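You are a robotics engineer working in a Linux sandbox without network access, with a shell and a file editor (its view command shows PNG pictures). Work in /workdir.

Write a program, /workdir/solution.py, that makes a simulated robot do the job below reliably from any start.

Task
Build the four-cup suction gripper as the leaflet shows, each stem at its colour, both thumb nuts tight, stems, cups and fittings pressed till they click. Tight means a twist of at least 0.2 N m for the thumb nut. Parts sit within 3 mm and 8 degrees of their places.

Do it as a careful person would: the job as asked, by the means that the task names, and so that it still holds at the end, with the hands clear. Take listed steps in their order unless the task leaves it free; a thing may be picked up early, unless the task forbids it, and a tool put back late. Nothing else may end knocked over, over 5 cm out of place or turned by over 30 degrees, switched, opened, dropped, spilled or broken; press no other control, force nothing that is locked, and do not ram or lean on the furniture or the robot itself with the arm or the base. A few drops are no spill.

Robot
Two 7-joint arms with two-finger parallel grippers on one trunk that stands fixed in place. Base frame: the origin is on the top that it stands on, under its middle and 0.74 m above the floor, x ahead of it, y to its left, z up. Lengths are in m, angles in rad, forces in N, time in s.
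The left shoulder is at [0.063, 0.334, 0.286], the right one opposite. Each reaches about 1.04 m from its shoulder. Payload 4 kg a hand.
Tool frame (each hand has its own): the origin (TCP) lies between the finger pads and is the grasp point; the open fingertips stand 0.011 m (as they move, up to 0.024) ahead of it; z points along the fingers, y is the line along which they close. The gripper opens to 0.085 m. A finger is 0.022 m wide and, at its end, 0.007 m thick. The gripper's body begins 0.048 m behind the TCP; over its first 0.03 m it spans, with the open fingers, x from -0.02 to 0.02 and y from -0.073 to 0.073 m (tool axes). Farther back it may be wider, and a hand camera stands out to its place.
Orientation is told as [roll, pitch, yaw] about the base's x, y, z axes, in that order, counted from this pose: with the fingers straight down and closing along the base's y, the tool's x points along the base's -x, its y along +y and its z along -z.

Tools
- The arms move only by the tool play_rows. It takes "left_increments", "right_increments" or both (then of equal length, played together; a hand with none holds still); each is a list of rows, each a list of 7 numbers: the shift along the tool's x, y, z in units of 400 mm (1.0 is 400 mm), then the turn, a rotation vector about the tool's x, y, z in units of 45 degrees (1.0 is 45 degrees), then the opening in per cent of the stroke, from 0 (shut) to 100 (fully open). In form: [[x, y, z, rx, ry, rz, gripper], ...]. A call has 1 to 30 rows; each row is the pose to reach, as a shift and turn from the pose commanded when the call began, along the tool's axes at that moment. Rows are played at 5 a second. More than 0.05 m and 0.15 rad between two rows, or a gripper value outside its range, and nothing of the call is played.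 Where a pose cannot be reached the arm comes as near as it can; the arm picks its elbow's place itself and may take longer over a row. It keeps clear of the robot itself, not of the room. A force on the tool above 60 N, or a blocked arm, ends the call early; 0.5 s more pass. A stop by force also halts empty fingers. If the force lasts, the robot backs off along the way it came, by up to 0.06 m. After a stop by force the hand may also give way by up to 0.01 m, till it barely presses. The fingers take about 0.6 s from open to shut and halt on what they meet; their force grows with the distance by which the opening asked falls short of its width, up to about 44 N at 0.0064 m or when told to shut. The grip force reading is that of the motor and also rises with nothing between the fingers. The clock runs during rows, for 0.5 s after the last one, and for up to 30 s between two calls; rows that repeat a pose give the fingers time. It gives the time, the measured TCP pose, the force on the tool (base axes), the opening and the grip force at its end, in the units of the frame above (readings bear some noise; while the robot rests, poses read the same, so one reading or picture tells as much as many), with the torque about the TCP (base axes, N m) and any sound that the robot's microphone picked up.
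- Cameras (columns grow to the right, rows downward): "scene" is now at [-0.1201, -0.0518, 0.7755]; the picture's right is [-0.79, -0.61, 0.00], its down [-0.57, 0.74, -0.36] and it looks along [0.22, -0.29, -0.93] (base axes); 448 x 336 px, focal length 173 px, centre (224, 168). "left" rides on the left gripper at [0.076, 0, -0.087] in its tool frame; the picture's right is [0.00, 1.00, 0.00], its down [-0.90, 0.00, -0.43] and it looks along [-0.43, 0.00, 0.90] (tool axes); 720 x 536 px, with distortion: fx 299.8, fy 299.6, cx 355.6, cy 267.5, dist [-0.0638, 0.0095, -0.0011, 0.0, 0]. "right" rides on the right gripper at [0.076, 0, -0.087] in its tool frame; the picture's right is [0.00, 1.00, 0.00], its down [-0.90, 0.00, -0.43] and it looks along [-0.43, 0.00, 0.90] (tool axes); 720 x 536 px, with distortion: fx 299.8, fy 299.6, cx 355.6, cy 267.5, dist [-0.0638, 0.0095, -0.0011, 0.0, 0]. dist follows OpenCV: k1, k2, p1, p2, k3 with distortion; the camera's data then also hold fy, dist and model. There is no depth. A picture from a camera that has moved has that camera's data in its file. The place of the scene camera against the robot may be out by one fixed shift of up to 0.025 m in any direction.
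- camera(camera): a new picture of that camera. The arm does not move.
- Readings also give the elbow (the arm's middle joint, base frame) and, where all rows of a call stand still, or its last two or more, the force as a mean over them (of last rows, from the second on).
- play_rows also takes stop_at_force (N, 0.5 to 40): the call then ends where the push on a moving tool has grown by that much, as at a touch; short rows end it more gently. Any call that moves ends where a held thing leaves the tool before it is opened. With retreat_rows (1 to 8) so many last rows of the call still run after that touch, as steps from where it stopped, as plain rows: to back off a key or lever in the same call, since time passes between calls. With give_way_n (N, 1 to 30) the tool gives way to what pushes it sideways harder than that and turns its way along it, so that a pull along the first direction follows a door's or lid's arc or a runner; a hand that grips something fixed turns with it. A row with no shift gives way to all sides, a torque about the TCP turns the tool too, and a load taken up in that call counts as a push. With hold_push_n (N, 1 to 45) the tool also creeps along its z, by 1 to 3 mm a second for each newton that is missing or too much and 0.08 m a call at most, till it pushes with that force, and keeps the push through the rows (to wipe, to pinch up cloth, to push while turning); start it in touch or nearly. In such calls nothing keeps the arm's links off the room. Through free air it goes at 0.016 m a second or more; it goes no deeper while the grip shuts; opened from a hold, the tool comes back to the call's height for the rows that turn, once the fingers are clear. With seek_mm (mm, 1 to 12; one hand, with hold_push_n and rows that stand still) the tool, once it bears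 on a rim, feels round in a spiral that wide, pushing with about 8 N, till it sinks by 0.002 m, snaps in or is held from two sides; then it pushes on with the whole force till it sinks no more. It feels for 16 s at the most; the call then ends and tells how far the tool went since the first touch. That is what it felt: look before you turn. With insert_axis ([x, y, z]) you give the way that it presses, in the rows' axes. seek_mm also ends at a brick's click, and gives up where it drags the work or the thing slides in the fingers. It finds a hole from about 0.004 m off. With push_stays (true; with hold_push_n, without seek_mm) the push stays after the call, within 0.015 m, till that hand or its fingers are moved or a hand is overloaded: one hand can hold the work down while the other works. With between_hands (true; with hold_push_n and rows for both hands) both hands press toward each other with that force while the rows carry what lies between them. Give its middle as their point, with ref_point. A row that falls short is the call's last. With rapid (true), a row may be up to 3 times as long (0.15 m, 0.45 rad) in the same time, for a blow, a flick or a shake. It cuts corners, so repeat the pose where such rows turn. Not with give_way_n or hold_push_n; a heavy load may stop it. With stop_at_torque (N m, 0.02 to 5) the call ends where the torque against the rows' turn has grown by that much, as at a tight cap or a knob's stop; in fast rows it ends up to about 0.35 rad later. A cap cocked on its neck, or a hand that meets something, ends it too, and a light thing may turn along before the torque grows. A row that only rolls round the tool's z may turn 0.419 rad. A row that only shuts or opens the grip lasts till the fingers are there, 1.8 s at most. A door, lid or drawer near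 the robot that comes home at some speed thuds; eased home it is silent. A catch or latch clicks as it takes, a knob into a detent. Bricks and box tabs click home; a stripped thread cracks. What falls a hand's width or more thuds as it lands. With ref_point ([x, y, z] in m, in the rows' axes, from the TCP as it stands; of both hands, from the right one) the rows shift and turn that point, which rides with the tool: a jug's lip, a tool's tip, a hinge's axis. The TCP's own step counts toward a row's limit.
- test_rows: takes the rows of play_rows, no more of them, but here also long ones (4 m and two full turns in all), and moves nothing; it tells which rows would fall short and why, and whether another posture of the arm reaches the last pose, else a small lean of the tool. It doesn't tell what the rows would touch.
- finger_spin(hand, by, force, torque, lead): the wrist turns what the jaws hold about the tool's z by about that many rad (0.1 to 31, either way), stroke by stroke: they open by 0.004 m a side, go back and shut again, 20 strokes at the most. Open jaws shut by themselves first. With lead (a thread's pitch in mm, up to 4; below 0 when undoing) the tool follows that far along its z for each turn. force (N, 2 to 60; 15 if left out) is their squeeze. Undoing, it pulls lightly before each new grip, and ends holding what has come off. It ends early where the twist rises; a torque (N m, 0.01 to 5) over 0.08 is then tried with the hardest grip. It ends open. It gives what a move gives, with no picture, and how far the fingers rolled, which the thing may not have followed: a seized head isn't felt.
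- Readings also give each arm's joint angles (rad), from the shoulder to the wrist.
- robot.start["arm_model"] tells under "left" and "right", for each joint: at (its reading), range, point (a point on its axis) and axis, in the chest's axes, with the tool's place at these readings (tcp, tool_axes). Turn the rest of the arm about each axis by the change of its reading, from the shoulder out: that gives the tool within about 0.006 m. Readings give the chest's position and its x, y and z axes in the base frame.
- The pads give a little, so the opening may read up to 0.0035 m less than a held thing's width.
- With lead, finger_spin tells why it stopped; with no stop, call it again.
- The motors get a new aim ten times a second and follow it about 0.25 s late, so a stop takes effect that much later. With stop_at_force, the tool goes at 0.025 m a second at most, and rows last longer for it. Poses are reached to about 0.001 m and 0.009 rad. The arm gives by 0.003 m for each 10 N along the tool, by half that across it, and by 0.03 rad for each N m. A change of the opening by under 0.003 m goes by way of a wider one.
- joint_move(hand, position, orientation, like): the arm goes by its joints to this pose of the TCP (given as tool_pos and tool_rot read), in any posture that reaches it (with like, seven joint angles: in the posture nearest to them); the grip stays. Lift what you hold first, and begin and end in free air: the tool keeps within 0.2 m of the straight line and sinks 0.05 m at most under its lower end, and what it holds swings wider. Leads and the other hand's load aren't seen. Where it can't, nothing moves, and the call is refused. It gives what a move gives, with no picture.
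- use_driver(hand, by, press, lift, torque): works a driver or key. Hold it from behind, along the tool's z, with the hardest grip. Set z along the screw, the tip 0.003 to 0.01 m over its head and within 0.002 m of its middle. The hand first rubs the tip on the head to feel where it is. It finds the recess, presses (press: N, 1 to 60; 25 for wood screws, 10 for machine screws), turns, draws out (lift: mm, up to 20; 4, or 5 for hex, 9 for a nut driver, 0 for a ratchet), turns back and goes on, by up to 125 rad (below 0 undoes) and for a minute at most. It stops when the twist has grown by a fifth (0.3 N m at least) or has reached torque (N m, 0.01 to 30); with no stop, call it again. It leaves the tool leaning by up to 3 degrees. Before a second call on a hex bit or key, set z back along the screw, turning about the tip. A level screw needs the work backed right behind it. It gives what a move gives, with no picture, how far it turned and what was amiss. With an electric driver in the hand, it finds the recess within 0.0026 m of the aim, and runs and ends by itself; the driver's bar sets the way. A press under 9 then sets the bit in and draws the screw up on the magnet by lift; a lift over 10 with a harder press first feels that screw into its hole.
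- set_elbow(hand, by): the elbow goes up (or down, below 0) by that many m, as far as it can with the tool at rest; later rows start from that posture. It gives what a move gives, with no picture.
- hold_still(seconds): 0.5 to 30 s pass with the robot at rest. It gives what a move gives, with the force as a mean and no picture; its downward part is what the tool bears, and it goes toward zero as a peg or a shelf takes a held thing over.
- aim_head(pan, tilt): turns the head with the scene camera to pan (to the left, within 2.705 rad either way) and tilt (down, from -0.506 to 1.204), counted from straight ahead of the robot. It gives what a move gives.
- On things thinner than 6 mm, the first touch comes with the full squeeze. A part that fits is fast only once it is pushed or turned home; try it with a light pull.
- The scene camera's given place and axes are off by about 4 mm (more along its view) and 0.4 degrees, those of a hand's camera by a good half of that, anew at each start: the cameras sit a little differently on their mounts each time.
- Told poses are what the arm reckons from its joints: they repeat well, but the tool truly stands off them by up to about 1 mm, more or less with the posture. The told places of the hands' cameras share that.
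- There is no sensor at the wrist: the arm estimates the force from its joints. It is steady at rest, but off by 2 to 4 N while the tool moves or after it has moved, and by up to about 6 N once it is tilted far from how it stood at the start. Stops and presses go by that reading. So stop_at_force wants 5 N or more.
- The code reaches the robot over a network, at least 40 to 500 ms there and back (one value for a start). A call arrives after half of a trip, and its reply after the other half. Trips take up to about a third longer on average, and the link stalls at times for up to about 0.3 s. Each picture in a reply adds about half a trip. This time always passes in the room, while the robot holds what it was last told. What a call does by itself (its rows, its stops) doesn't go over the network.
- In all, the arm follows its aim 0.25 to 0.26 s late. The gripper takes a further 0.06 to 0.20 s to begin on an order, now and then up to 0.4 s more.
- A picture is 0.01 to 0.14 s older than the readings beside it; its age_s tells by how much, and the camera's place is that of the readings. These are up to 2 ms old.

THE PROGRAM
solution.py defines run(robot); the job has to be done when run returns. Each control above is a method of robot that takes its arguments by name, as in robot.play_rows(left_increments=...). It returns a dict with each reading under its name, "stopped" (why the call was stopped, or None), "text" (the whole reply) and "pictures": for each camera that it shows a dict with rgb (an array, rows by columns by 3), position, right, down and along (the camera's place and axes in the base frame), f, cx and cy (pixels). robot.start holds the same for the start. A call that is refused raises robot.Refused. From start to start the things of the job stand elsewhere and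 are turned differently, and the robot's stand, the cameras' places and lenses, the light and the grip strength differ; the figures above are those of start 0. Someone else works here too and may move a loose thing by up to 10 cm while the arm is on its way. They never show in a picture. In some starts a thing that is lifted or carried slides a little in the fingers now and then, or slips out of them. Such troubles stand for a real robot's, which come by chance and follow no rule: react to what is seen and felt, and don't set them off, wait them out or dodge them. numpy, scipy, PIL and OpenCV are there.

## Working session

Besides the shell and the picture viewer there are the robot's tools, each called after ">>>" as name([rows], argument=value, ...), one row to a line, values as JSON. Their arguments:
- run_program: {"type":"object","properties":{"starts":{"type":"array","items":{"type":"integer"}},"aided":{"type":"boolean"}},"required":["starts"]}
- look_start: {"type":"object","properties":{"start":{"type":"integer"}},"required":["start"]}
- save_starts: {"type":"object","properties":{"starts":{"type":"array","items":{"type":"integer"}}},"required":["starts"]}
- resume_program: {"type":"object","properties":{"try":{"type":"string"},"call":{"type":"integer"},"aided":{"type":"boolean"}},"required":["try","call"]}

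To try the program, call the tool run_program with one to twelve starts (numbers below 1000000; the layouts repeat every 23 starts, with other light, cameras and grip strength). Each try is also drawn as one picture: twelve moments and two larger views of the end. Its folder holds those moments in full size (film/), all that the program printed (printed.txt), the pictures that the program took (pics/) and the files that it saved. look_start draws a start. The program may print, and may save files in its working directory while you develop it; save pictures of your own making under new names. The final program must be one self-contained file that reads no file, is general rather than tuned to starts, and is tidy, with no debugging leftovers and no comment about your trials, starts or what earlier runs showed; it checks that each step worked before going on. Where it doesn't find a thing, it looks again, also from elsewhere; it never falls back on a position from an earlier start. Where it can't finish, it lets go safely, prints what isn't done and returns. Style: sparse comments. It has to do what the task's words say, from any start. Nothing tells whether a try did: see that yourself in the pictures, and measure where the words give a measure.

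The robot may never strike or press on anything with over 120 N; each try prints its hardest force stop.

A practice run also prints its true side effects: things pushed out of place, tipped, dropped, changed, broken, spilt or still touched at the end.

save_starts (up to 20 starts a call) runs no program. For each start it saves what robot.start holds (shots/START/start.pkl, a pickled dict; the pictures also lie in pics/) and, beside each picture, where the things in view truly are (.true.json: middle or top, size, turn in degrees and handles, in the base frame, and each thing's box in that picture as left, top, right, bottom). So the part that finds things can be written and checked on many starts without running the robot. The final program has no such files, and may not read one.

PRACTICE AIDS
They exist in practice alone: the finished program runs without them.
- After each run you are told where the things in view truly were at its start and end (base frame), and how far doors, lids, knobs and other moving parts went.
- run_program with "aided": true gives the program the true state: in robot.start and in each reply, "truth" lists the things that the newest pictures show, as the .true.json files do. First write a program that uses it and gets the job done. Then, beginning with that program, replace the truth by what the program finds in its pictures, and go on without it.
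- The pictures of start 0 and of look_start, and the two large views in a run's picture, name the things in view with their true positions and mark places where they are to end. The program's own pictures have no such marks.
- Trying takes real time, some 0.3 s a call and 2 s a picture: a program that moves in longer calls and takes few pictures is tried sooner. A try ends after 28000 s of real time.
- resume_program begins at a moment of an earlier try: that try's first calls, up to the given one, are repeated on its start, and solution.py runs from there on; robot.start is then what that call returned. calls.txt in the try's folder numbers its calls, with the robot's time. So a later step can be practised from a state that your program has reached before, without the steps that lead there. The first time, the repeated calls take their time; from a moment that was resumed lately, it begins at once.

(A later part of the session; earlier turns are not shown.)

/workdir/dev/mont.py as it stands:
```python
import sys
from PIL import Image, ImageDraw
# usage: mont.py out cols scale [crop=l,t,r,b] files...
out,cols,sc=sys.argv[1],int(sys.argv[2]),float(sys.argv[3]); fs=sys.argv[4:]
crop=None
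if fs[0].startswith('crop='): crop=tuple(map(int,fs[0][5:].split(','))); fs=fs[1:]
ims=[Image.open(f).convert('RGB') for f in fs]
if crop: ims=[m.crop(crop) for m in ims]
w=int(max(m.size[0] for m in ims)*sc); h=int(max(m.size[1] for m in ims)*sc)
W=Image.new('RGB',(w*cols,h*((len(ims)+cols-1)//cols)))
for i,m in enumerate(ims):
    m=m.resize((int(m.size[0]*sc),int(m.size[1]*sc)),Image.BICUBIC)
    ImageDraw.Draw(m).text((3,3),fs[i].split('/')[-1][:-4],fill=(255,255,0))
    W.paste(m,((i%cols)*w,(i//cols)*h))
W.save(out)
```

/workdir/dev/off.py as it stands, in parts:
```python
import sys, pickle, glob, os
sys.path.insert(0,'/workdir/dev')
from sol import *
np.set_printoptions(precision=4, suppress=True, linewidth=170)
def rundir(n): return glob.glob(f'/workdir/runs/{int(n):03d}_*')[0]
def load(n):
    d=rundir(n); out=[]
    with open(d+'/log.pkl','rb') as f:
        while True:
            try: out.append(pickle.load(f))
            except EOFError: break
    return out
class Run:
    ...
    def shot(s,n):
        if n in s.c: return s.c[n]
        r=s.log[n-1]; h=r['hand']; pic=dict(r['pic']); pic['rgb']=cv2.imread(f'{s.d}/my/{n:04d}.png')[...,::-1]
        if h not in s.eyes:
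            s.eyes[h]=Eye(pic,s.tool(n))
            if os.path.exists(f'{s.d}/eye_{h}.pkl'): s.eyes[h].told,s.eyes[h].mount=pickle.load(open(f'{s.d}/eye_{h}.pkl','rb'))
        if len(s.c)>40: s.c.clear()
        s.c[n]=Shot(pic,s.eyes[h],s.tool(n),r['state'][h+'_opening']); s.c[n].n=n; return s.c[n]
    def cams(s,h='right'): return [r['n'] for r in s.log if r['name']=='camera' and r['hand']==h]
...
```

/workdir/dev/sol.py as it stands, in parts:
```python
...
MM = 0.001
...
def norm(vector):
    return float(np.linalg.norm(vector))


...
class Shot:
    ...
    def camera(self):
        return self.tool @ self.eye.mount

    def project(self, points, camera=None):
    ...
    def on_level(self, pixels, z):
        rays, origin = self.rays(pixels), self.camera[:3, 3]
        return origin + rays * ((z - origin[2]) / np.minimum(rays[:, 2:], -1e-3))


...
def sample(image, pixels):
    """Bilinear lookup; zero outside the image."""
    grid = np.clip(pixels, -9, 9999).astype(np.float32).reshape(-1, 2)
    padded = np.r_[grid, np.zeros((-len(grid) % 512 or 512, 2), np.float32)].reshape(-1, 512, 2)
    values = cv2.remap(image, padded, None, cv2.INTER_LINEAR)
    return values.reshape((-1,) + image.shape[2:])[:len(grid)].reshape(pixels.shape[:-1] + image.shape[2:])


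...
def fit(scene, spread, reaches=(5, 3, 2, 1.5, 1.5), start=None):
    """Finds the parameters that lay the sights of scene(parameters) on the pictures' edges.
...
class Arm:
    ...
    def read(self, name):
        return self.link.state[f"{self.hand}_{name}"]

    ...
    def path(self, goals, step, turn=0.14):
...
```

>>> run_program(starts=[23,24,25,26,27,28], aided=true)

```text
start 23: the program ran to its end; ended at 115 s after 66 calls; force stops 0; side effects: none; picture: runs/019_start23/film.png
truly, at the start (base frame, m): gripper body middle [0.189, -0.304, 0.03], turned 86.0 degrees; filter plug middle [0.247, -0.725, 0.015], turned -90.0 degrees; filter plug middle [0.29, -0.695, 0.015], turned -90.0 degrees; filter plug middle [0.29, -0.545, 0.015], turned -90.0 degrees; filter plug middle [0.247, -0.515, 0.015], turned -90.0 degrees; gasket middle [0.196, -0.62, 0.022], turned 90.0 degrees; port plate middle [0.114, -0.62, 0.025], turned 90.0 degrees; thumb nut middle [0.248, -0.65, 0.016], turned -90.0 degrees; thumb nut middle [0.248, -0.59, 0.016], turned -90.0 degrees; hose coupler middle [0.264, -0.074, 0.031], turned 86.0 degrees; vacuum sensor middle [0.268, -0.004, 0.029], turned 86.0 degrees; brass silencer middle [0.273, 0.066, 0.033], turned 86.0 degrees; red cup stem middle [0.126, 0.035, 0.038], turned 86.0 degrees; green cup stem middle [0.13, 0.095, 0.038], turned 86.0 degrees; bellows cup middle [0.19, -0.089, 0.025], turned -94.0 degrees; bellows cup middle [0.194, -0.029, 0.025], turned -94.0 degrees
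truly, at the end (base frame, m): gripper body middle [0.189, -0.304, 0.03], turned 86.0 degrees; filter plug middle [0.29, -0.545, 0.015], turned -90.0 degrees; filter plug middle [0.247, -0.515, 0.015], turned -90.0 degrees; gasket middle [0.196, -0.62, 0.022], turned 90.0 degrees; port plate middle [0.114, -0.62, 0.025], turned 90.0 degrees; hose coupler middle [0.264, -0.075, 0.031], turned 85.0 degrees; vacuum sensor middle [0.268, -0.004, 0.029], turned 86.0 degrees; brass silencer middle [0.273, 0.066, 0.033], turned 86.0 degrees; red cup stem middle [0.126, 0.035, 0.038], turned 85.0 degrees; green cup stem middle [0.13, 0.095, 0.038], turned 86.0 degrees; blue cup stem middle [0.122, -0.025, 0.038], turned 86.0 degrees; bellows cup middle [0.19, -0.089, 0.025], turned -94.0 degrees; bellows cup middle [0.194, -0.029, 0.025], turned -94.0 degrees; bellows cup middle [0.198, 0.031, 0.025], turned -94.0 degrees; bellows cup middle [0.202, 0.09, 0.025], turned -94.0 degrees; parts board middle [0.204, 0.0, 0.01], turned 86.0 degrees

start 24: the program ran to its end; ended at 107 s after 57 calls; force stops 0; side effects: none; picture: runs/019_start24/film.png
truly, at the start (base frame, m): gripper body middle [0.203, -0.313, 0.03], turned 97.0 degrees; filter plug middle [0.228, -0.727, 0.015], turned -93.0 degrees; filter plug middle [0.273, -0.699, 0.015], turned -93.0 degrees; filter plug middle [0.282, -0.549, 0.015], turned -93.0 degrees; filter plug middle [0.241, -0.517, 0.015], turned -93.0 degrees; gasket middle [0.184, -0.619, 0.022], turned 87.0 degrees; port plate middle [0.102, -0.614, 0.025], turned 87.0 degrees; thumb nut middle [0.234, -0.652, 0.016], turned -93.0 degrees; thumb nut middle [0.237, -0.592, 0.016], turned -93.0 degrees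; hose coupler middle [0.26, -0.085, 0.031], turned 86.0 degrees; vacuum sensor middle [0.264, -0.015, 0.029], turned 86.0 degrees; brass silencer middle [0.269, 0.055, 0.033], turned 86.0 degrees; red cup stem middle [0.122, 0.024, 0.038], turned 86.0 degrees; yellow cup stem middle [0.114, -0.095, 0.038], turned 86.0 degrees; green cup stem middle [0.126, 0.084, 0.038], turned 86.0 degrees; blue cup stem middle [0.118, -0.035, 0.038], turned 86.0 degrees
truly, at the end (base frame, m): gripper body middle [0.203, -0.313, 0.03], turned 97.0 degrees; filter plug middle [0.228, -0.727, 0.015], turned -93.0 degrees; filter plug middle [0.273, -0.699, 0.015], turned -93.0 degrees; filter plug middle [0.282, -0.549, 0.015], turned -93.0 degrees; filter plug middle [0.239, -0.517, 0.015], turned -98.0 degrees; gasket middle [0.184, -0.619, 0.022], turned 87.0 degrees; port plate middle [0.102, -0.614, 0.025], turned 87.0 degrees; thumb nut middle [0.234, -0.652, 0.016], turned -93.0 degrees; thumb nut middle [0.337, -0.59, 0.008], turned -124.0 degrees; hose coupler middle [0.26, -0.085, 0.031], turned 85.0 degrees; vacuum sensor middle [0.264, -0.015, 0.029], turned 86.0 degrees; brass silencer middle [0.269, 0.055, 0.033], turned 86.0 degrees; red cup stem middle [0.122, 0.025, 0.038], turned 85.0 degrees; yellow cup stem middle [0.114, -0.095, 0.038], turned 86.0 degrees; green cup stem middle [0.126, 0.084, 0.038], turned 86.0 degrees; blue cup stem middle [0.118, -0.035, 0.038], turned 86.0 degrees
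filter plug 23 None thud 0.0 [-0.002  0.    -0.02 ] 0
thumb nut 39 stopped in row 10 (right hand): the held thing left the tool; the commanded pose is now the measured one thud 0.0 [-0.003  -0.06   -0.0195] 0
no bellows cup

start 25: the program ran to its end; ended at 119 s after 66 calls; force stops 0; side effects: none; picture: runs/019_start25/film.png
truly, at the start (base frame, m): gripper body middle [0.183, -0.319, 0.03], turned 87.0 degrees; filter plug middle [0.242, -0.721, 0.015], turned -92.0 degrees; filter plug middle [0.286, -0.693, 0.015], turned -92.0 degrees; filter plug middle [0.291, -0.543, 0.015], turned -92.0 degrees; filter plug middle [0.249, -0.512, 0.015], turned -92.0 degrees; gasket middle [0.195, -0.615, 0.022], turned 88.0 degrees; port plate middle [0.113, -0.612, 0.025], turned 88.0 degrees; thumb nut middle [0.246, -0.646, 0.016], turned -92.0 degrees; thumb nut middle [0.248, -0.587, 0.016], turned -92.0 degrees; hose coupler middle [0.264, -0.073, 0.031], turned 86.0 degrees; vacuum sensor middle [0.269, -0.003, 0.029], turned 86.0 degrees; brass silencer middle [0.274, 0.067, 0.033], turned 86.0 degrees; red cup stem middle [0.127, 0.037, 0.038], turned 86.0 degrees; yellow cup stem middle [0.118, -0.082, 0.038], turned 86.0 degrees; green cup stem middle [0.131, 0.097, 0.038], turned 86.0 degrees; blue cup stem middle [0.123, -0.023, 0.038], turned 86.0 degrees
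truly, at the end (base frame, m): gripper body middle [0.183, -0.319, 0.03], turned 87.0 degrees; filter plug middle [0.242, -0.721, 0.015], turned -92.0 degrees; filter plug middle [0.286, -0.693, 0.015], turned -92.0 degrees; filter plug middle [0.291, -0.543, 0.015], turned -92.0 degrees; filter plug middle [0.25, -0.512, 0.015], turned -94.0 degrees; gasket middle [0.196, -0.615, 0.022], turned 88.0 degrees; port plate middle [0.113, -0.612, 0.025], turned 88.0 degrees; thumb nut middle [0.246, -0.646, 0.016], turned -92.0 degrees; thumb nut middle [0.248, -0.587, 0.016], turned -93.0 degrees; hose coupler middle [0.264, -0.073, 0.031], turned 85.0 degrees; vacuum sensor middle [0.269, -0.003, 0.029], turned 86.0 degrees; brass silencer middle [0.274, 0.067, 0.033], turned 86.0 degrees; red cup stem middle [0.128, 0.036, 0.038], turned 85.0 degrees; yellow cup stem middle [0.118, -0.083, 0.038], turned 86.0 degrees; green cup stem middle [0.131, 0.097, 0.038], turned 86.0 degrees; blue cup stem middle [0.123, -0.023, 0.038], turned 86.0 degrees
gasket 31 None None 0.0521 [ 0.     0.    -0.005] 0

start 26: the program ran to its end; ended at 127 s after 66 calls; force stops 0; side effects: none; picture: runs/019_start26/film.png
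truly, at the start (base frame, m): gripper body middle [0.218, -0.291, 0.03], turned 93.0 degrees; filter plug middle [0.238, -0.722, 0.015], turned -93.0 degrees; filter plug middle [0.283, -0.694, 0.015], turned -93.0 degrees; filter plug middle [0.29, -0.544, 0.015], turned -93.0 degrees; filter plug middle [0.248, -0.512, 0.015], turned -93.0 degrees; gasket middle [0.192, -0.615, 0.022], turned 87.0 degrees; port plate middle [0.11, -0.611, 0.025], turned 87.0 degrees; thumb nut middle [0.243, -0.647, 0.016], turned -93.0 degrees; thumb nut middle [0.246, -0.587, 0.016], turned -93.0 degrees; hose coupler middle [0.267, -0.07, 0.031], turned 90.0 degrees; vacuum sensor middle [0.267, 0.0, 0.029], turned 90.0 degrees; brass silencer middle [0.267, 0.07, 0.033], turned 90.0 degrees; red cup stem middle [0.122, 0.03, 0.038], turned 90.0 degrees; yellow cup stem middle [0.122, -0.09, 0.038], turned 90.0 degrees; green cup stem middle [0.122, 0.09, 0.038], turned 90.0 degrees; blue cup stem middle [0.122, -0.03, 0.038], turned 90.0 degrees
truly, at the end (base frame, m): gripper body middle [0.218, -0.291, 0.03], turned 93.0 degrees; filter plug middle [0.238, -0.722, 0.015], turned -93.0 degrees; filter plug middle [0.283, -0.694, 0.015], turned -93.0 degrees; filter plug middle [0.29, -0.544, 0.015], turned -93.0 degrees; filter plug middle [0.248, -0.512, 0.015], turned -94.0 degrees; gasket middle [0.192, -0.615, 0.022], turned 87.0 degrees; port plate middle [0.11, -0.611, 0.025], turned 87.0 degrees; thumb nut middle [0.243, -0.647, 0.016], turned -93.0 degrees; thumb nut middle [0.246, -0.586, 0.016], turned -93.0 degrees; hose coupler middle [0.268, -0.071, 0.031], turned 90.0 degrees; vacuum sensor middle [0.267, 0.0, 0.029], turned 90.0 degrees; brass silencer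 middle [0.267, 0.07, 0.033], turned 90.0 degrees; red cup stem middle [0.122, 0.03, 0.038], turned 90.0 degrees; yellow cup stem middle [0.122, -0.09, 0.038], turned 90.0 degrees; green cup stem middle [0.122, 0.09, 0.038], turned 90.0 degrees; blue cup stem middle [0.122, -0.03, 0.038], turned 90.0 degrees

start 27: the program ran to its end; ended at 105 s after 57 calls; force stops 0; side effects: none; picture: runs/019_start27/film.png
truly, at the start (base frame, m): gripper body middle [0.187, -0.316, 0.03], turned 94.0 degrees; filter plug middle [0.247, -0.725, 0.015], turned -90.0 degrees; filter plug middle [0.29, -0.695, 0.015], turned -90.0 degrees; filter plug middle [0.29, -0.545, 0.015], turned -90.0 degrees; filter plug middle [0.247, -0.515, 0.015], turned -90.0 degrees; gasket middle [0.196, -0.62, 0.022], turned 90.0 degrees; port plate middle [0.114, -0.62, 0.025], turned 90.0 degrees; thumb nut middle [0.248, -0.65, 0.016], turned -90.0 degrees; thumb nut middle [0.248, -0.59, 0.016], turned -90.0 degrees; hose coupler middle [0.268, -0.073, 0.031], turned 91.0 degrees; vacuum sensor middle [0.267, -0.003, 0.029], turned 91.0 degrees; brass silencer middle [0.265, 0.067, 0.033], turned 91.0 degrees; red cup stem middle [0.121, 0.023, 0.038], turned 91.0 degrees; yellow cup stem middle [0.124, -0.097, 0.038], turned 91.0 degrees; green cup stem middle [0.119, 0.083, 0.038], turned 91.0 degrees; blue cup stem middle [0.122, -0.037, 0.038], turned 91.0 degrees
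truly, at the end (base frame, m): gripper body middle [0.187, -0.316, 0.03], turned 94.0 degrees; filter plug middle [0.247, -0.725, 0.015], turned -90.0 degrees; filter plug middle [0.29, -0.695, 0.015], turned -90.0 degrees; filter plug middle [0.29, -0.545, 0.015], turned -90.0 degrees; filter plug middle [0.248, -0.515, 0.015], turned -90.0 degrees; gasket middle [0.196, -0.62, 0.022], turned 90.0 degrees; port plate middle [0.114, -0.62, 0.025], turned 90.0 degrees; thumb nut middle [0.248, -0.65, 0.016], turned -90.0 degrees; thumb nut middle [0.248, -0.591, 0.016], turned -90.0 degrees; hose coupler middle [0.29, -0.069, 0.024], turned 77.0 degrees; vacuum sensor middle [0.267, -0.003, 0.029], turned 91.0 degrees; brass silencer middle [0.265, 0.067, 0.033], turned 91.0 degrees; red cup stem middle [0.121, 0.023, 0.038], turned 92.0 degrees; yellow cup stem middle [0.124, -0.097, 0.038], turned 91.0 degrees; green cup stem middle [0.119, 0.083, 0.038], turned 91.0 degrees; blue cup stem middle [0.122, -0.037, 0.038], turned 91.0 degrees
gasket 31 stopped in row 2 (right hand): the held thing left the tool; the commanded pose is now the measured one None 0.0 [ 0.    0.   -0.02] 0
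hose coupler 46 None None 0.0 [ 0.022  0.004 -0.027] 119
no bellows cup

start 28: the program ran to its end; ended at 122 s after 66 calls; force stops 0; side effects: none; picture: runs/019_start28/film.png
truly, at the start (base frame, m): gripper body middle [0.209, -0.324, 0.03], turned 94.0 degrees; filter plug middle [0.247, -0.725, 0.015], turned -90.0 degrees; filter plug middle [0.29, -0.695, 0.015], turned -90.0 degrees; filter plug middle [0.29, -0.545, 0.015], turned -90.0 degrees; filter plug middle [0.247, -0.515, 0.015], turned -90.0 degrees; gasket middle [0.196, -0.62, 0.022], turned 90.0 degrees; port plate middle [0.114, -0.62, 0.025], turned 90.0 degrees; thumb nut middle [0.248, -0.65, 0.016], turned -90.0 degrees; thumb nut middle [0.248, -0.59, 0.016], turned -90.0 degrees; hose coupler middle [0.255, -0.071, 0.031], turned 84.0 degrees; vacuum sensor middle [0.262, -0.001, 0.029], turned 84.0 degrees; brass silencer middle [0.27, 0.068, 0.033], turned 84.0 degrees; red cup stem middle [0.121, 0.044, 0.038], turned 84.0 degrees; yellow cup stem middle [0.109, -0.075, 0.038], turned 84.0 degrees; green cup stem middle [0.128, 0.104, 0.038], turned 84.0 degrees; blue cup stem middle [0.115, -0.016, 0.038], turned 84.0 degrees
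truly, at the end (base frame, m): gripper body middle [0.209, -0.324, 0.03], turned 94.0 degrees; filter plug middle [0.247, -0.725, 0.015], turned -90.0 degrees; filter plug middle [0.29, -0.695, 0.015], turned -90.0 degrees; filter plug middle [0.29, -0.545, 0.015], turned -90.0 degrees; filter plug middle [0.247, -0.515, 0.015], turned -90.0 degrees; gasket middle [0.196, -0.62, 0.022], turned 90.0 degrees; port plate middle [0.114, -0.62, 0.025], turned 90.0 degrees; thumb nut middle [0.248, -0.65, 0.016], turned -90.0 degrees; thumb nut middle [0.248, -0.59, 0.016], turned -90.0 degrees; hose coupler middle [0.254, -0.071, 0.031], turned 82.0 degrees; vacuum sensor middle [0.262, -0.001, 0.029], turned 84.0 degrees; brass silencer middle [0.27, 0.068, 0.033], turned 84.0 degrees; red cup stem middle [0.121, 0.044, 0.038], turned 83.0 degrees; yellow cup stem middle [0.109, -0.075, 0.038], turned 84.0 degrees; green cup stem middle [0.128, 0.104, 0.038], turned 84.0 degrees; blue cup stem middle [0.115, -0.016, 0.038], turned 84.0 degrees
```

```bash
cd /workdir; ls runs
```

```text
002_start1
004_start1
005_start1
006_start1
007_start1
008_start8
009_start8
010_start8
011_start8
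012_start8
013_start8
014_start8
015_start8
016_start8
017_start8
018_start8
019_start23
019_start24
019_start25
019_start26
019_start27
019_start28
```

```bash
cd /workdir && python3 - <<'E'
p='/workdir/dev/off.py'; s=open(p).read()
s=s.replace("def rundir(n): return glob.glob(f'/workdir/runs/{int(n):03d}_*')[0]","def rundir(n): return glob.glob(f'/workdir/runs/{n[0]:03d}_start{n[1]}' if isinstance(n,tuple) else f'/workdir/runs/{int(n):03d}_*')[0]")
open(p,'w').write(s)
import sys; sys.path.insert(0,'/workdir/dev')
from off import *
for st,name,a,b in ((24,'filter plug',20,24),(24,'thumb nut',36,40),(25,'gasket',28,33),(27,'gasket',28,32),(27,'hose coupler',43,48)):
    L=load((19,st)); print(st,name)
    for r in L[a-1:b]:
        if 'clock' not in r: continue
        p=np.array(r['right_tool_pos'])
        print('  ',r['n'],r['clock'],len(r['args']['right_increments']),p,r['right_opening'],r['right_grip_force'],r.get('heard'),(r['stopped'] or '')[:60],[(t['centre'],t['tilt']) for t in r['truth'] if t['name']==name and abs(t['centre'][1]-p[1])<0.02])
E
python3 dev/mont.py /tmp/m.png 3 0.75 runs/019_start2{3,6,7}/my/0003.png runs/019_start2{3,6,7}/my/001[1-5].png; ls runs/019_start2{3,6,7}/my
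```

```text
24 filter plug
   20 42.4 3 [ 0.2406 -0.5172  0.0381] 0.0324 0.1 None  [([0.241, -0.517, 0.015], 0)]
   21 43.7 1 [ 0.2408 -0.5174  0.0384] 0.018 32.1 None  [([0.241, -0.517, 0.016], 1)]
   22 45.0 3 [ 0.2411 -0.5174  0.0592] 0.018 31.7 None  [([0.241, -0.517, 0.036], 1)]
   23 47.8 10 [ 0.241  -0.517   0.0587] 0.0 25.9 thud  [([0.239, -0.517, 0.015], 0)]
   24 48.7 5 [ 0.2411 -0.5172  0.059 ] 0.0 25.5 None stopped in row 1 (right hand): the held thing left the tool; [([0.239, -0.517, 0.015], 0)]
24 thumb nut
   36 71.3 4 [ 0.2365 -0.5915  0.035 ] 0.0384 0.0 None  [([0.237, -0.592, 0.016], 0)]
   37 72.7 1 [ 0.2365 -0.5917  0.0354] 0.0256 31.9 None  [([0.237, -0.591, 0.016], 0)]
   38 74.0 3 [ 0.2367 -0.5918  0.0564] 0.0256 32.2 None  [([0.238, -0.592, 0.036], 0)]
   39 76.7 10 [ 0.2363 -0.5932  0.11  ] 0.0 22.9 thud stopped in row 10 (right hand): the held thing left the tool [([0.337, -0.59, 0.008], 0)]
25 gasket
   28 55.7 4 [ 0.1948 -0.6148  0.0371] 0.0663 0.1 None  [([0.195, -0.615, 0.022], 0)]
   29 57.4 1 [ 0.1949 -0.6151  0.0375] 0.0521 39.1 None  [([0.195, -0.615, 0.022], 0)]
   30 58.7 3 [ 0.1946 -0.6155  0.0574] 0.0521 39.7 None  [([0.195, -0.615, 0.042], 0)]
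   31 61.4 10 [ 0.1949 -0.615   0.0569] 0.0521 39.9 None  [([0.195, -0.615, 0.037], 0)]
   32 63.4 5 [ 0.1957 -0.6147  0.0418] 0.0521 39.6 None stopped in row 5 (right hand): the force on the tool changed [([0.196, -0.614, 0.022], 0)]
   33 64.7 1 [ 0.1957 -0.6149  0.0417] 0.0663 0.1 None  [([0.196, -0.615, 0.022], 0)]
27 gasket
   28 57.9 4 [ 0.1962 -0.6199  0.0363] 0.0664 0.0 None  [([0.196, -0.62, 0.022], 0)]
   29 59.5 1 [ 0.1963 -0.6198  0.0375] 0.052 42.9 None  [([0.196, -0.62, 0.022], 0)]
   30 60.9 3 [ 0.1967 -0.6203  0.0575] 0.0413 0.1 None  [([0.196, -0.62, 0.022], 0)]
   31 62.0 10 [ 0.1967 -0.6203  0.0643] 0.0 25.4 None stopped in row 2 (right hand): the held thing left the tool; [([0.196, -0.62, 0.022], 0)]
27 hose coupler
   43 83.5 4 [ 0.268  -0.0734  0.0616] 0.0304 0.2 None  [([0.268, -0.073, 0.031], 0)]
   44 84.7 1 [ 0.2681 -0.0736  0.0608] 0.0168 42.4 None  [([0.268, -0.074, 0.031], 0)]
   45 86.1 3 [ 0.2688 -0.0731  0.0813] 0.0168 42.5 None  [([0.269, -0.073, 0.051], 0)]
   46 89.0 10 [ 0.2679 -0.0731  0.0809] 0.0 30.4 None  [([0.29, -0.069, 0.024], 119)]
   47 89.9 5 [ 0.2682 -0.0731  0.0813] 0.0 30.1 None stopped in row 1 (right hand): the held thing left the tool; [([0.29, -0.069, 0.024], 119)]
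   48 91.3 1 [ 0.2683 -0.0731  0.0811] 0.0301 0.1 None  [([0.29, -0.069, 0.024], 119)]
runs/019_start23/my:
0004.png
0006.png
0008.png
0010.png
0012.png
0014.png
0016.png
0019.png
0027.png
0035.png
0043.png
0051.png
0059.png

runs/019_start26/my:
0004.png
0006.png
0008.png
0010.png
0012.png
0014.png
0016.png
0019.png
0027.png
0035.png
0043.png
0051.png
0059.png

runs/019_start27/my:
0004.png
0006.png
0008.png
0010.png
0012.png
0014.png
0016.png
0019.png
0027.png
0032.png
0034.png
0042.png
0050.pngTraceback (most recent call last):
  File "/workdir/dev/mont.py", line 7, in <module>
    ims=[Image.open(f).convert('RGB') for f in fs]
         ~~~~~~~~~~^^^
    fp = builtins.open(filename, "rb")
FileNotFoundError: [Errno 2] No such file or directory: 'runs/019_start23/my/0003.png'
```

```bash
cd /workdir
python3 dev/mont.py /tmp/m.png 3 0.75 runs/019_start23/my/00{04,12,14}.png runs/019_start26/my/00{04,12,14}.png runs/019_start27/my/00{04,12,14}.png
```

```text
(no output)
```

View /tmp/m.png

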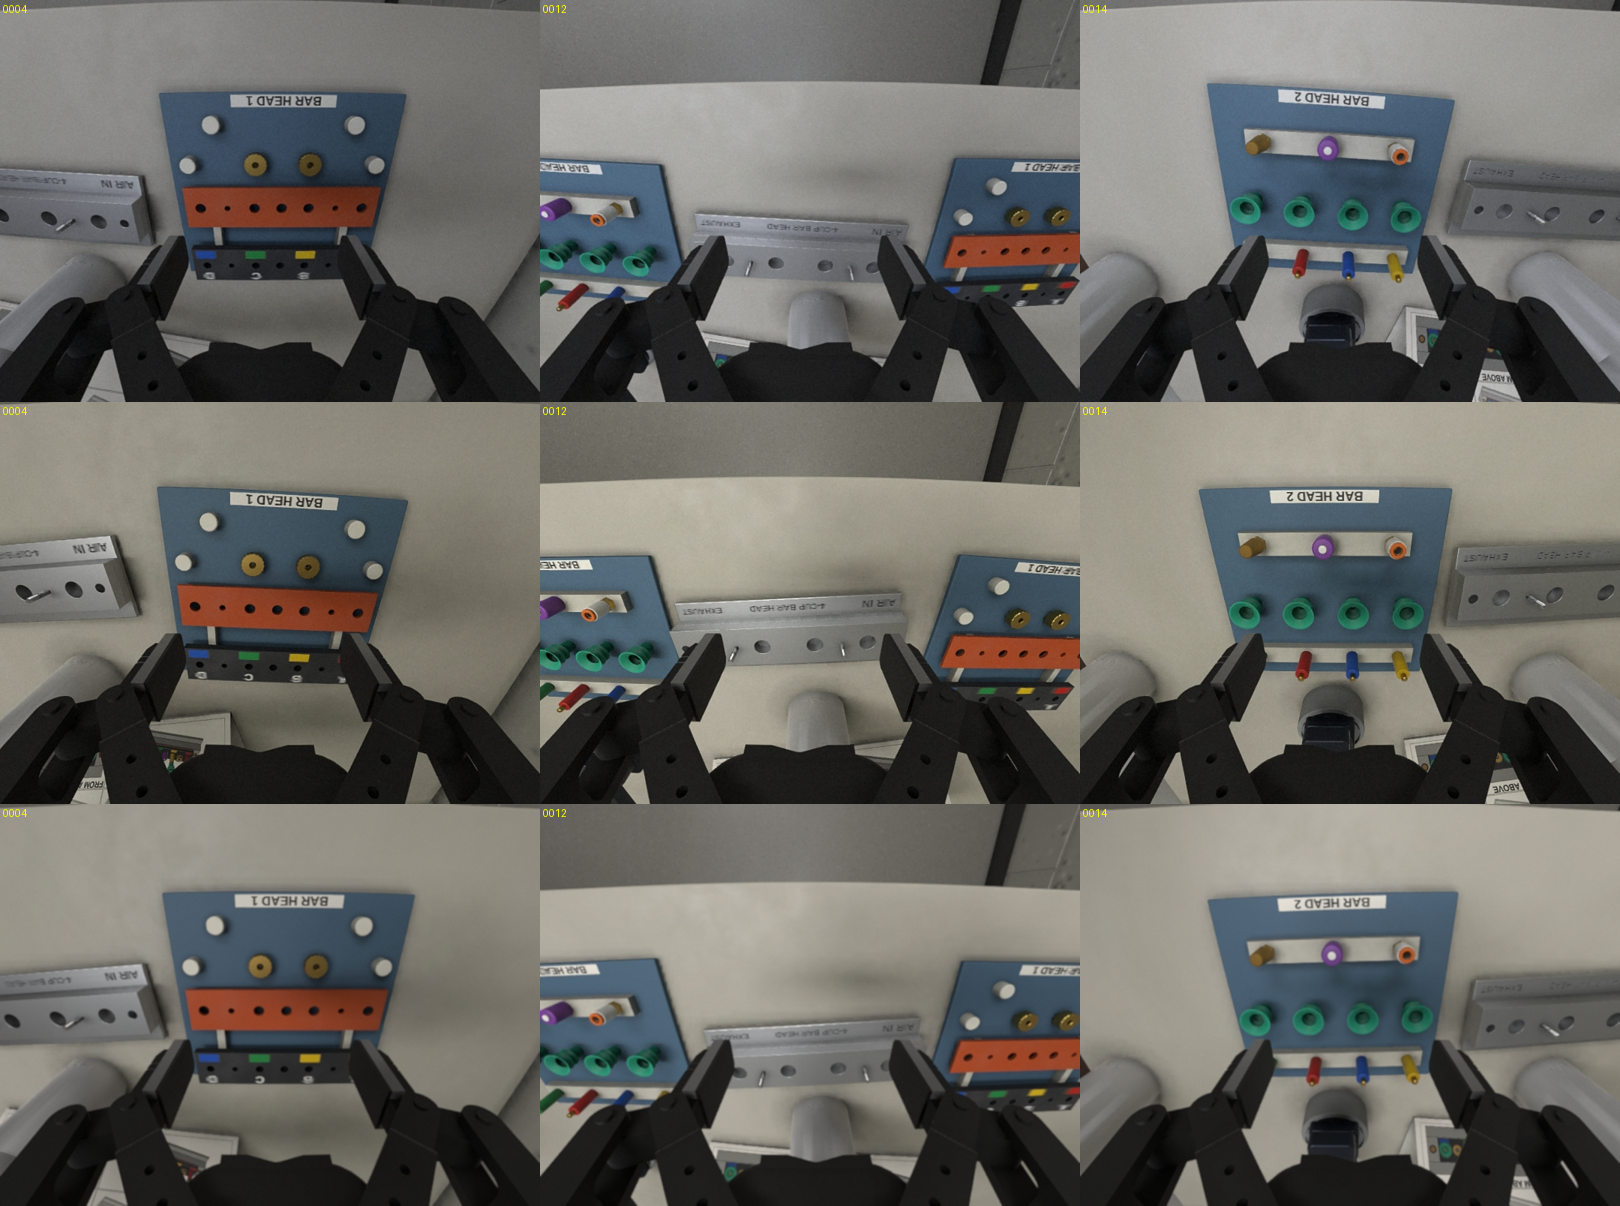

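```bash
cd /workdir && cat > dev/col.py <<'E'
import sys; sys.path.insert(0,'/workdir/dev')
from off import *
spots={'filter plug':[('plugtop',(0,0,14)),('plugside',(8.9,0,7))],'gasket':[('gasket',(15,0,4))],'port plate':[('plate',(0,16,10)),('p_red',(18,-96,10)),('p_yel',(18,-32,10)),('p_grn',(18,32,10)),('p_blu',(18,96,10))],'thumb nut':[('nut',(0,8,15)),('board',(30,0,0))],
'hose coupler':[('cring',(0,5.7,39.5)),('cside',(8,0,26))],'vacuum sensor':[('sensor',(0,7,32.5))],'brass silencer':[('siltop',(0,0,42)),('silside',(7,0,30))],'bellows cup':[('cup',(0,13,32))],'gripper body':[('body',(15,0,34)),('table',(90,0,0))]}
for c in ('red','yellow','green','blue'): spots[c+' cup stem']=[(c,(7.9,0,30))]
out={}
for run in [(19,s) for s in range(23,29)]+[8]:
    R=Run(run)
    for k in R.cams():
        q=R.shot(k)
        for t in R.log[k-1]['truth']:
            if t['tilt']>5: continue
            for n,d in spots.get(t['name'],[]):
                p=np.array([*t['centre'][:2],t['foot_top_z'][0]])+np.array(d)*MM; px=q.project(p)
                e=q.camera[:3,3]-p
                if ('side' in n or n in('red','yellow','green','blue')) and e[0]<0.3*norm(e): continue
                if sample(cv2.erode(q.free,np.ones((15,15))),px[None])[0]>0.99 and norm(e)<0.32 and e[2]>0.75*norm(e):
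                    out.setdefault(n,{}).setdefault(run,[]).append(cv2.cvtColor(sample(q.smooth,px[None])[None]/255,cv2.COLOR_RGB2HSV)[0,0])
for n,d in out.items():
    print(f'{n:9}',' | '.join('%3.0f %.2f %.2f'%tuple(np.median([((a[0]+30)%360-30,a[1],a[2]) for a in v],0)) for v in d.values()))
R=Run((19,26)); q=R.shot(12); print(q.on_level([(100,104),(360,100),(700,108)],0)); q=R.shot(4); print(q.on_level([(718,230),(660,330)],0))
E
python3 dev/col.py; python3 dev/mont.py /tmp/m.png 2 1 runs/019_start26/my/00{06,10,16}.png runs/019_start27/my/0050.png
```

```text
plugtop    71 0.02 0.65 |  45 0.15 0.79 |  64 0.05 0.85 |  50 0.11 0.75 |  46 0.08 0.69 |  43 0.10 0.85 |  46 0.13 0.82
gasket     13 0.66 0.53 |  16 0.72 0.62 |  15 0.66 0.69 |  15 0.70 0.63 |  15 0.70 0.57 |  15 0.69 0.69 |  15 0.69 0.66
p_yel      49 0.82 0.52 |  46 0.84 0.63 |  49 0.82 0.70 |  47 0.84 0.61 |  47 0.84 0.50 |  47 0.84 0.67 |  47 0.85 0.65
p_grn     138 0.64 0.41 | 131 0.62 0.46 | 137 0.62 0.52 | 133 0.61 0.45 | 135 0.63 0.42 | 134 0.61 0.49 | 130 0.57 0.44
p_blu     223 0.73 0.60 | 222 0.61 0.54 | 222 0.67 0.76 | 225 0.23 0.33 | 222 0.71 0.59 | 222 0.70 0.69 | 222 0.63 0.66
nut        43 0.53 0.45 |  41 0.62 0.52 |  43 0.56 0.65 |  41 0.60 0.56 |  41 0.57 0.52 |  41 0.59 0.62 |  42 0.57 0.79
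board     211 0.39 0.41 | 201 0.28 0.40 | 208 0.36 0.50 | 204 0.31 0.42 | 208 0.32 0.39 | 207 0.31 0.47 | 203 0.27 0.44
plate     231 0.09 0.19 |  52 0.07 0.19 | 210 0.05 0.23 |  38 0.01 0.20 | 197 0.01 0.17 |  31 0.04 0.21 |  45 0.06 0.19
p_red       2 0.79 0.44 |  45 0.11 0.15 |   3 0.77 0.57 |   4 0.74 0.45 |   3 0.80 0.45 |   3 0.80 0.56 |   4 0.81 0.59
body      227 0.06 0.50 |  44 0.09 0.48 | 198 0.04 0.49 |  54 0.04 0.55 |  87 0.01 0.46 |  37 0.04 0.49 |  49 0.05 0.72
table      50 0.05 0.57 |  43 0.18 0.57 |  57 0.06 0.63 |  48 0.12 0.62 |  44 0.12 0.60 |  40 0.13 0.59 |  44 0.12 0.50
cring      22 0.68 0.27 |  22 0.76 0.53 |  21 0.70 0.74 |  22 0.73 0.44 |  18 0.14 0.64 |  23 0.49 0.35 |  22 0.73 0.62
sensor    272 0.40 0.62 | 288 0.40 0.55 | 277 0.46 0.69 | 283 0.36 0.58 | 286 0.21 0.56 | 283 0.35 0.71 | 287 0.36 0.58
siltop     39 0.57 0.51 |  37 0.64 0.53 |  39 0.59 0.58 |  38 0.63 0.48 |  37 0.60 0.48 |  37 0.60 0.64 |  38 0.64 0.48
red         0 0.71 0.34 |   4 0.71 0.39 |   1 0.64 0.45 |   3 0.68 0.40 |   5 0.52 0.38 |   3 0.72 0.49 |   3 0.71 0.38
blue      221 0.71 0.41 | 220 0.71 0.36 | 222 0.72 0.45 | 220 0.75 0.39 | 221 0.70 0.38 | 222 0.54 0.50 | 220 0.66 0.37
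cup       165 0.72 0.27 | 162 0.71 0.50 | 159 0.72 0.41 | 160 0.70 0.45 | 157 0.70 0.39
yellow    128 0.45 0.40 |  46 0.83 0.49 |  48 0.78 0.55 |  47 0.73 0.53 |  46 0.63 0.46 |  47 0.80 0.69 |  46 0.71 0.54
green     141 0.58 0.29 | 134 0.60 0.30 | 140 0.44 0.40 | 138 0.65 0.31 | 100 0.14 0.47 | 136 0.63 0.39 | 135 0.64 0.29
plugside  213 0.16 0.35 |  53 0.12 0.39 | 116 0.03 0.47 |  61 0.08 0.46 | 113 0.04 0.38 |  44 0.09 0.51 |  48 0.12 0.42
cside      29 0.03 0.53 |  49 0.12 0.57 |  96 0.03 0.59 |  50 0.09 0.54 |  52 0.06 0.52 |  44 0.08 0.69 |  48 0.11 0.54
silside    39 0.63 0.37
[[ 0.4043 -0.109   0.    ]
 [ 0.4029 -0.3145  0.    ]
 [ 0.4058 -0.593   0.    ]]
[[ 0.2304 -0.9551  0.    ]
 [ 0.1107 -0.9487  0.    ]]
```

View /tmp/m.png

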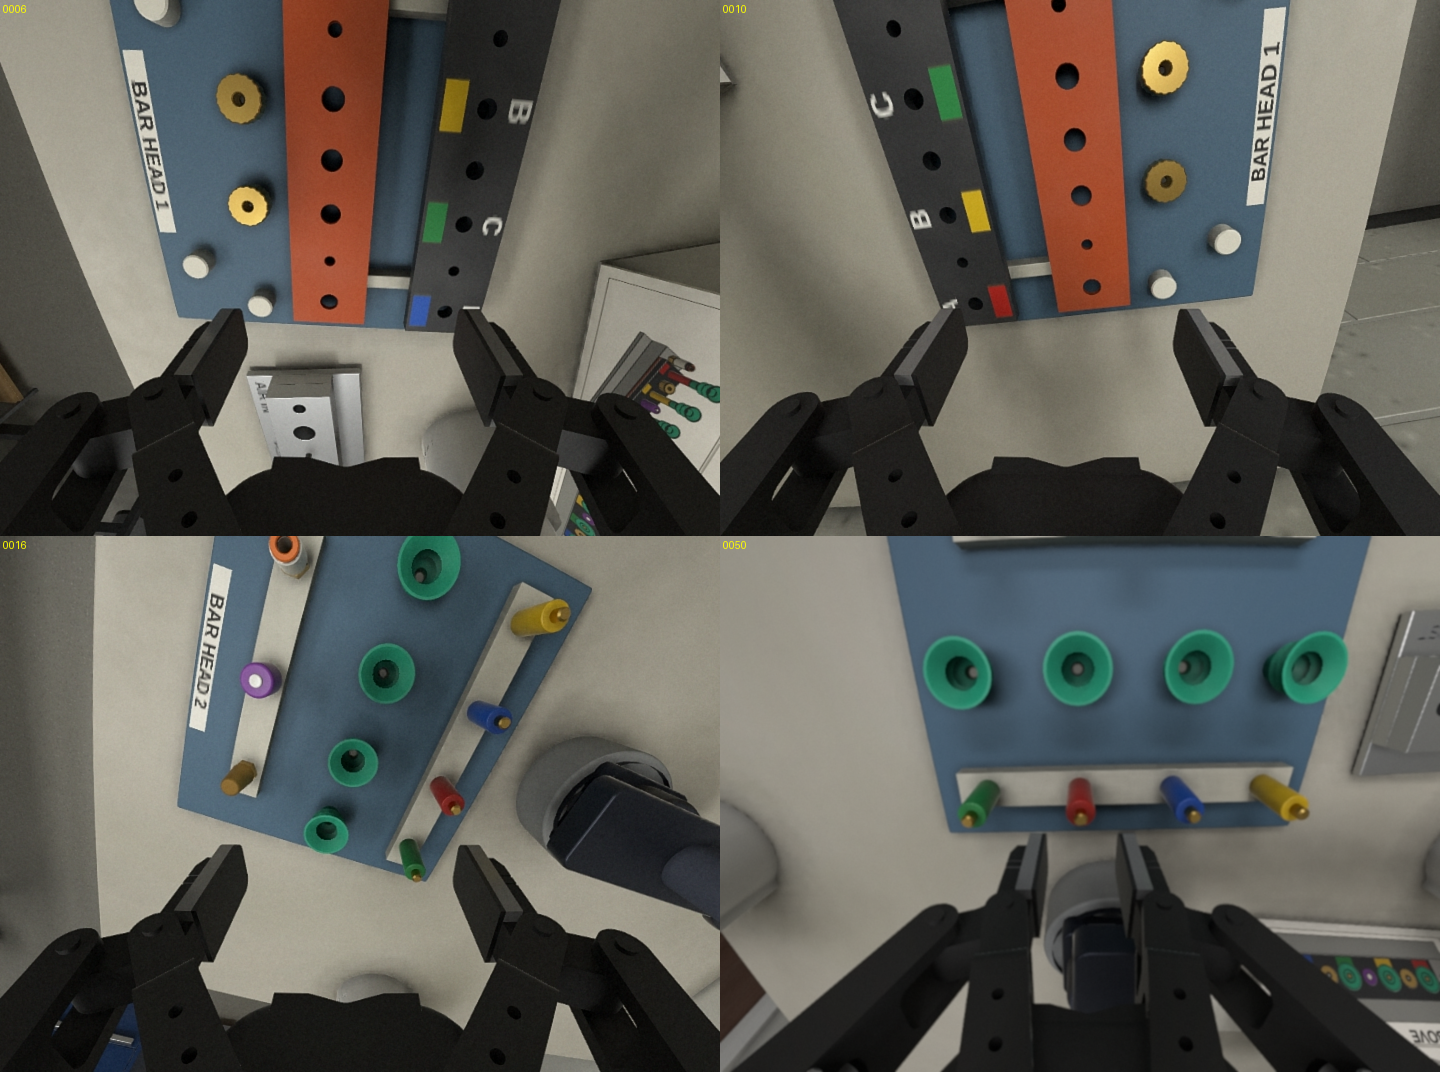

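```bash
cd /workdir && for d in runs/019_*; do echo $d $(stat -c %y $d/my/0004.png | cut -c12-19) $(stat -c %y $d/trace.txt | cut -c12-19) $(stat -c %y $d/film.png | cut -c12-19); done; python3 dev/mont.py /tmp/m.png 2 1.6 crop=120,130,600,350 runs/009_start8/my/00{16,26,34,52}.png
```

```text
runs/019_start23 17:22:26 17:24:55 00:00:00
runs/019_start24 17:20:42 17:23:13 00:00:00
runs/019_start25 17:22:26 17:25:02 00:00:00
runs/019_start26 17:20:48 17:23:50 00:00:00
runs/019_start27 17:20:34 17:22:58 00:00:00
runs/019_start28 17:20:55 17:23:46 00:00:00
```

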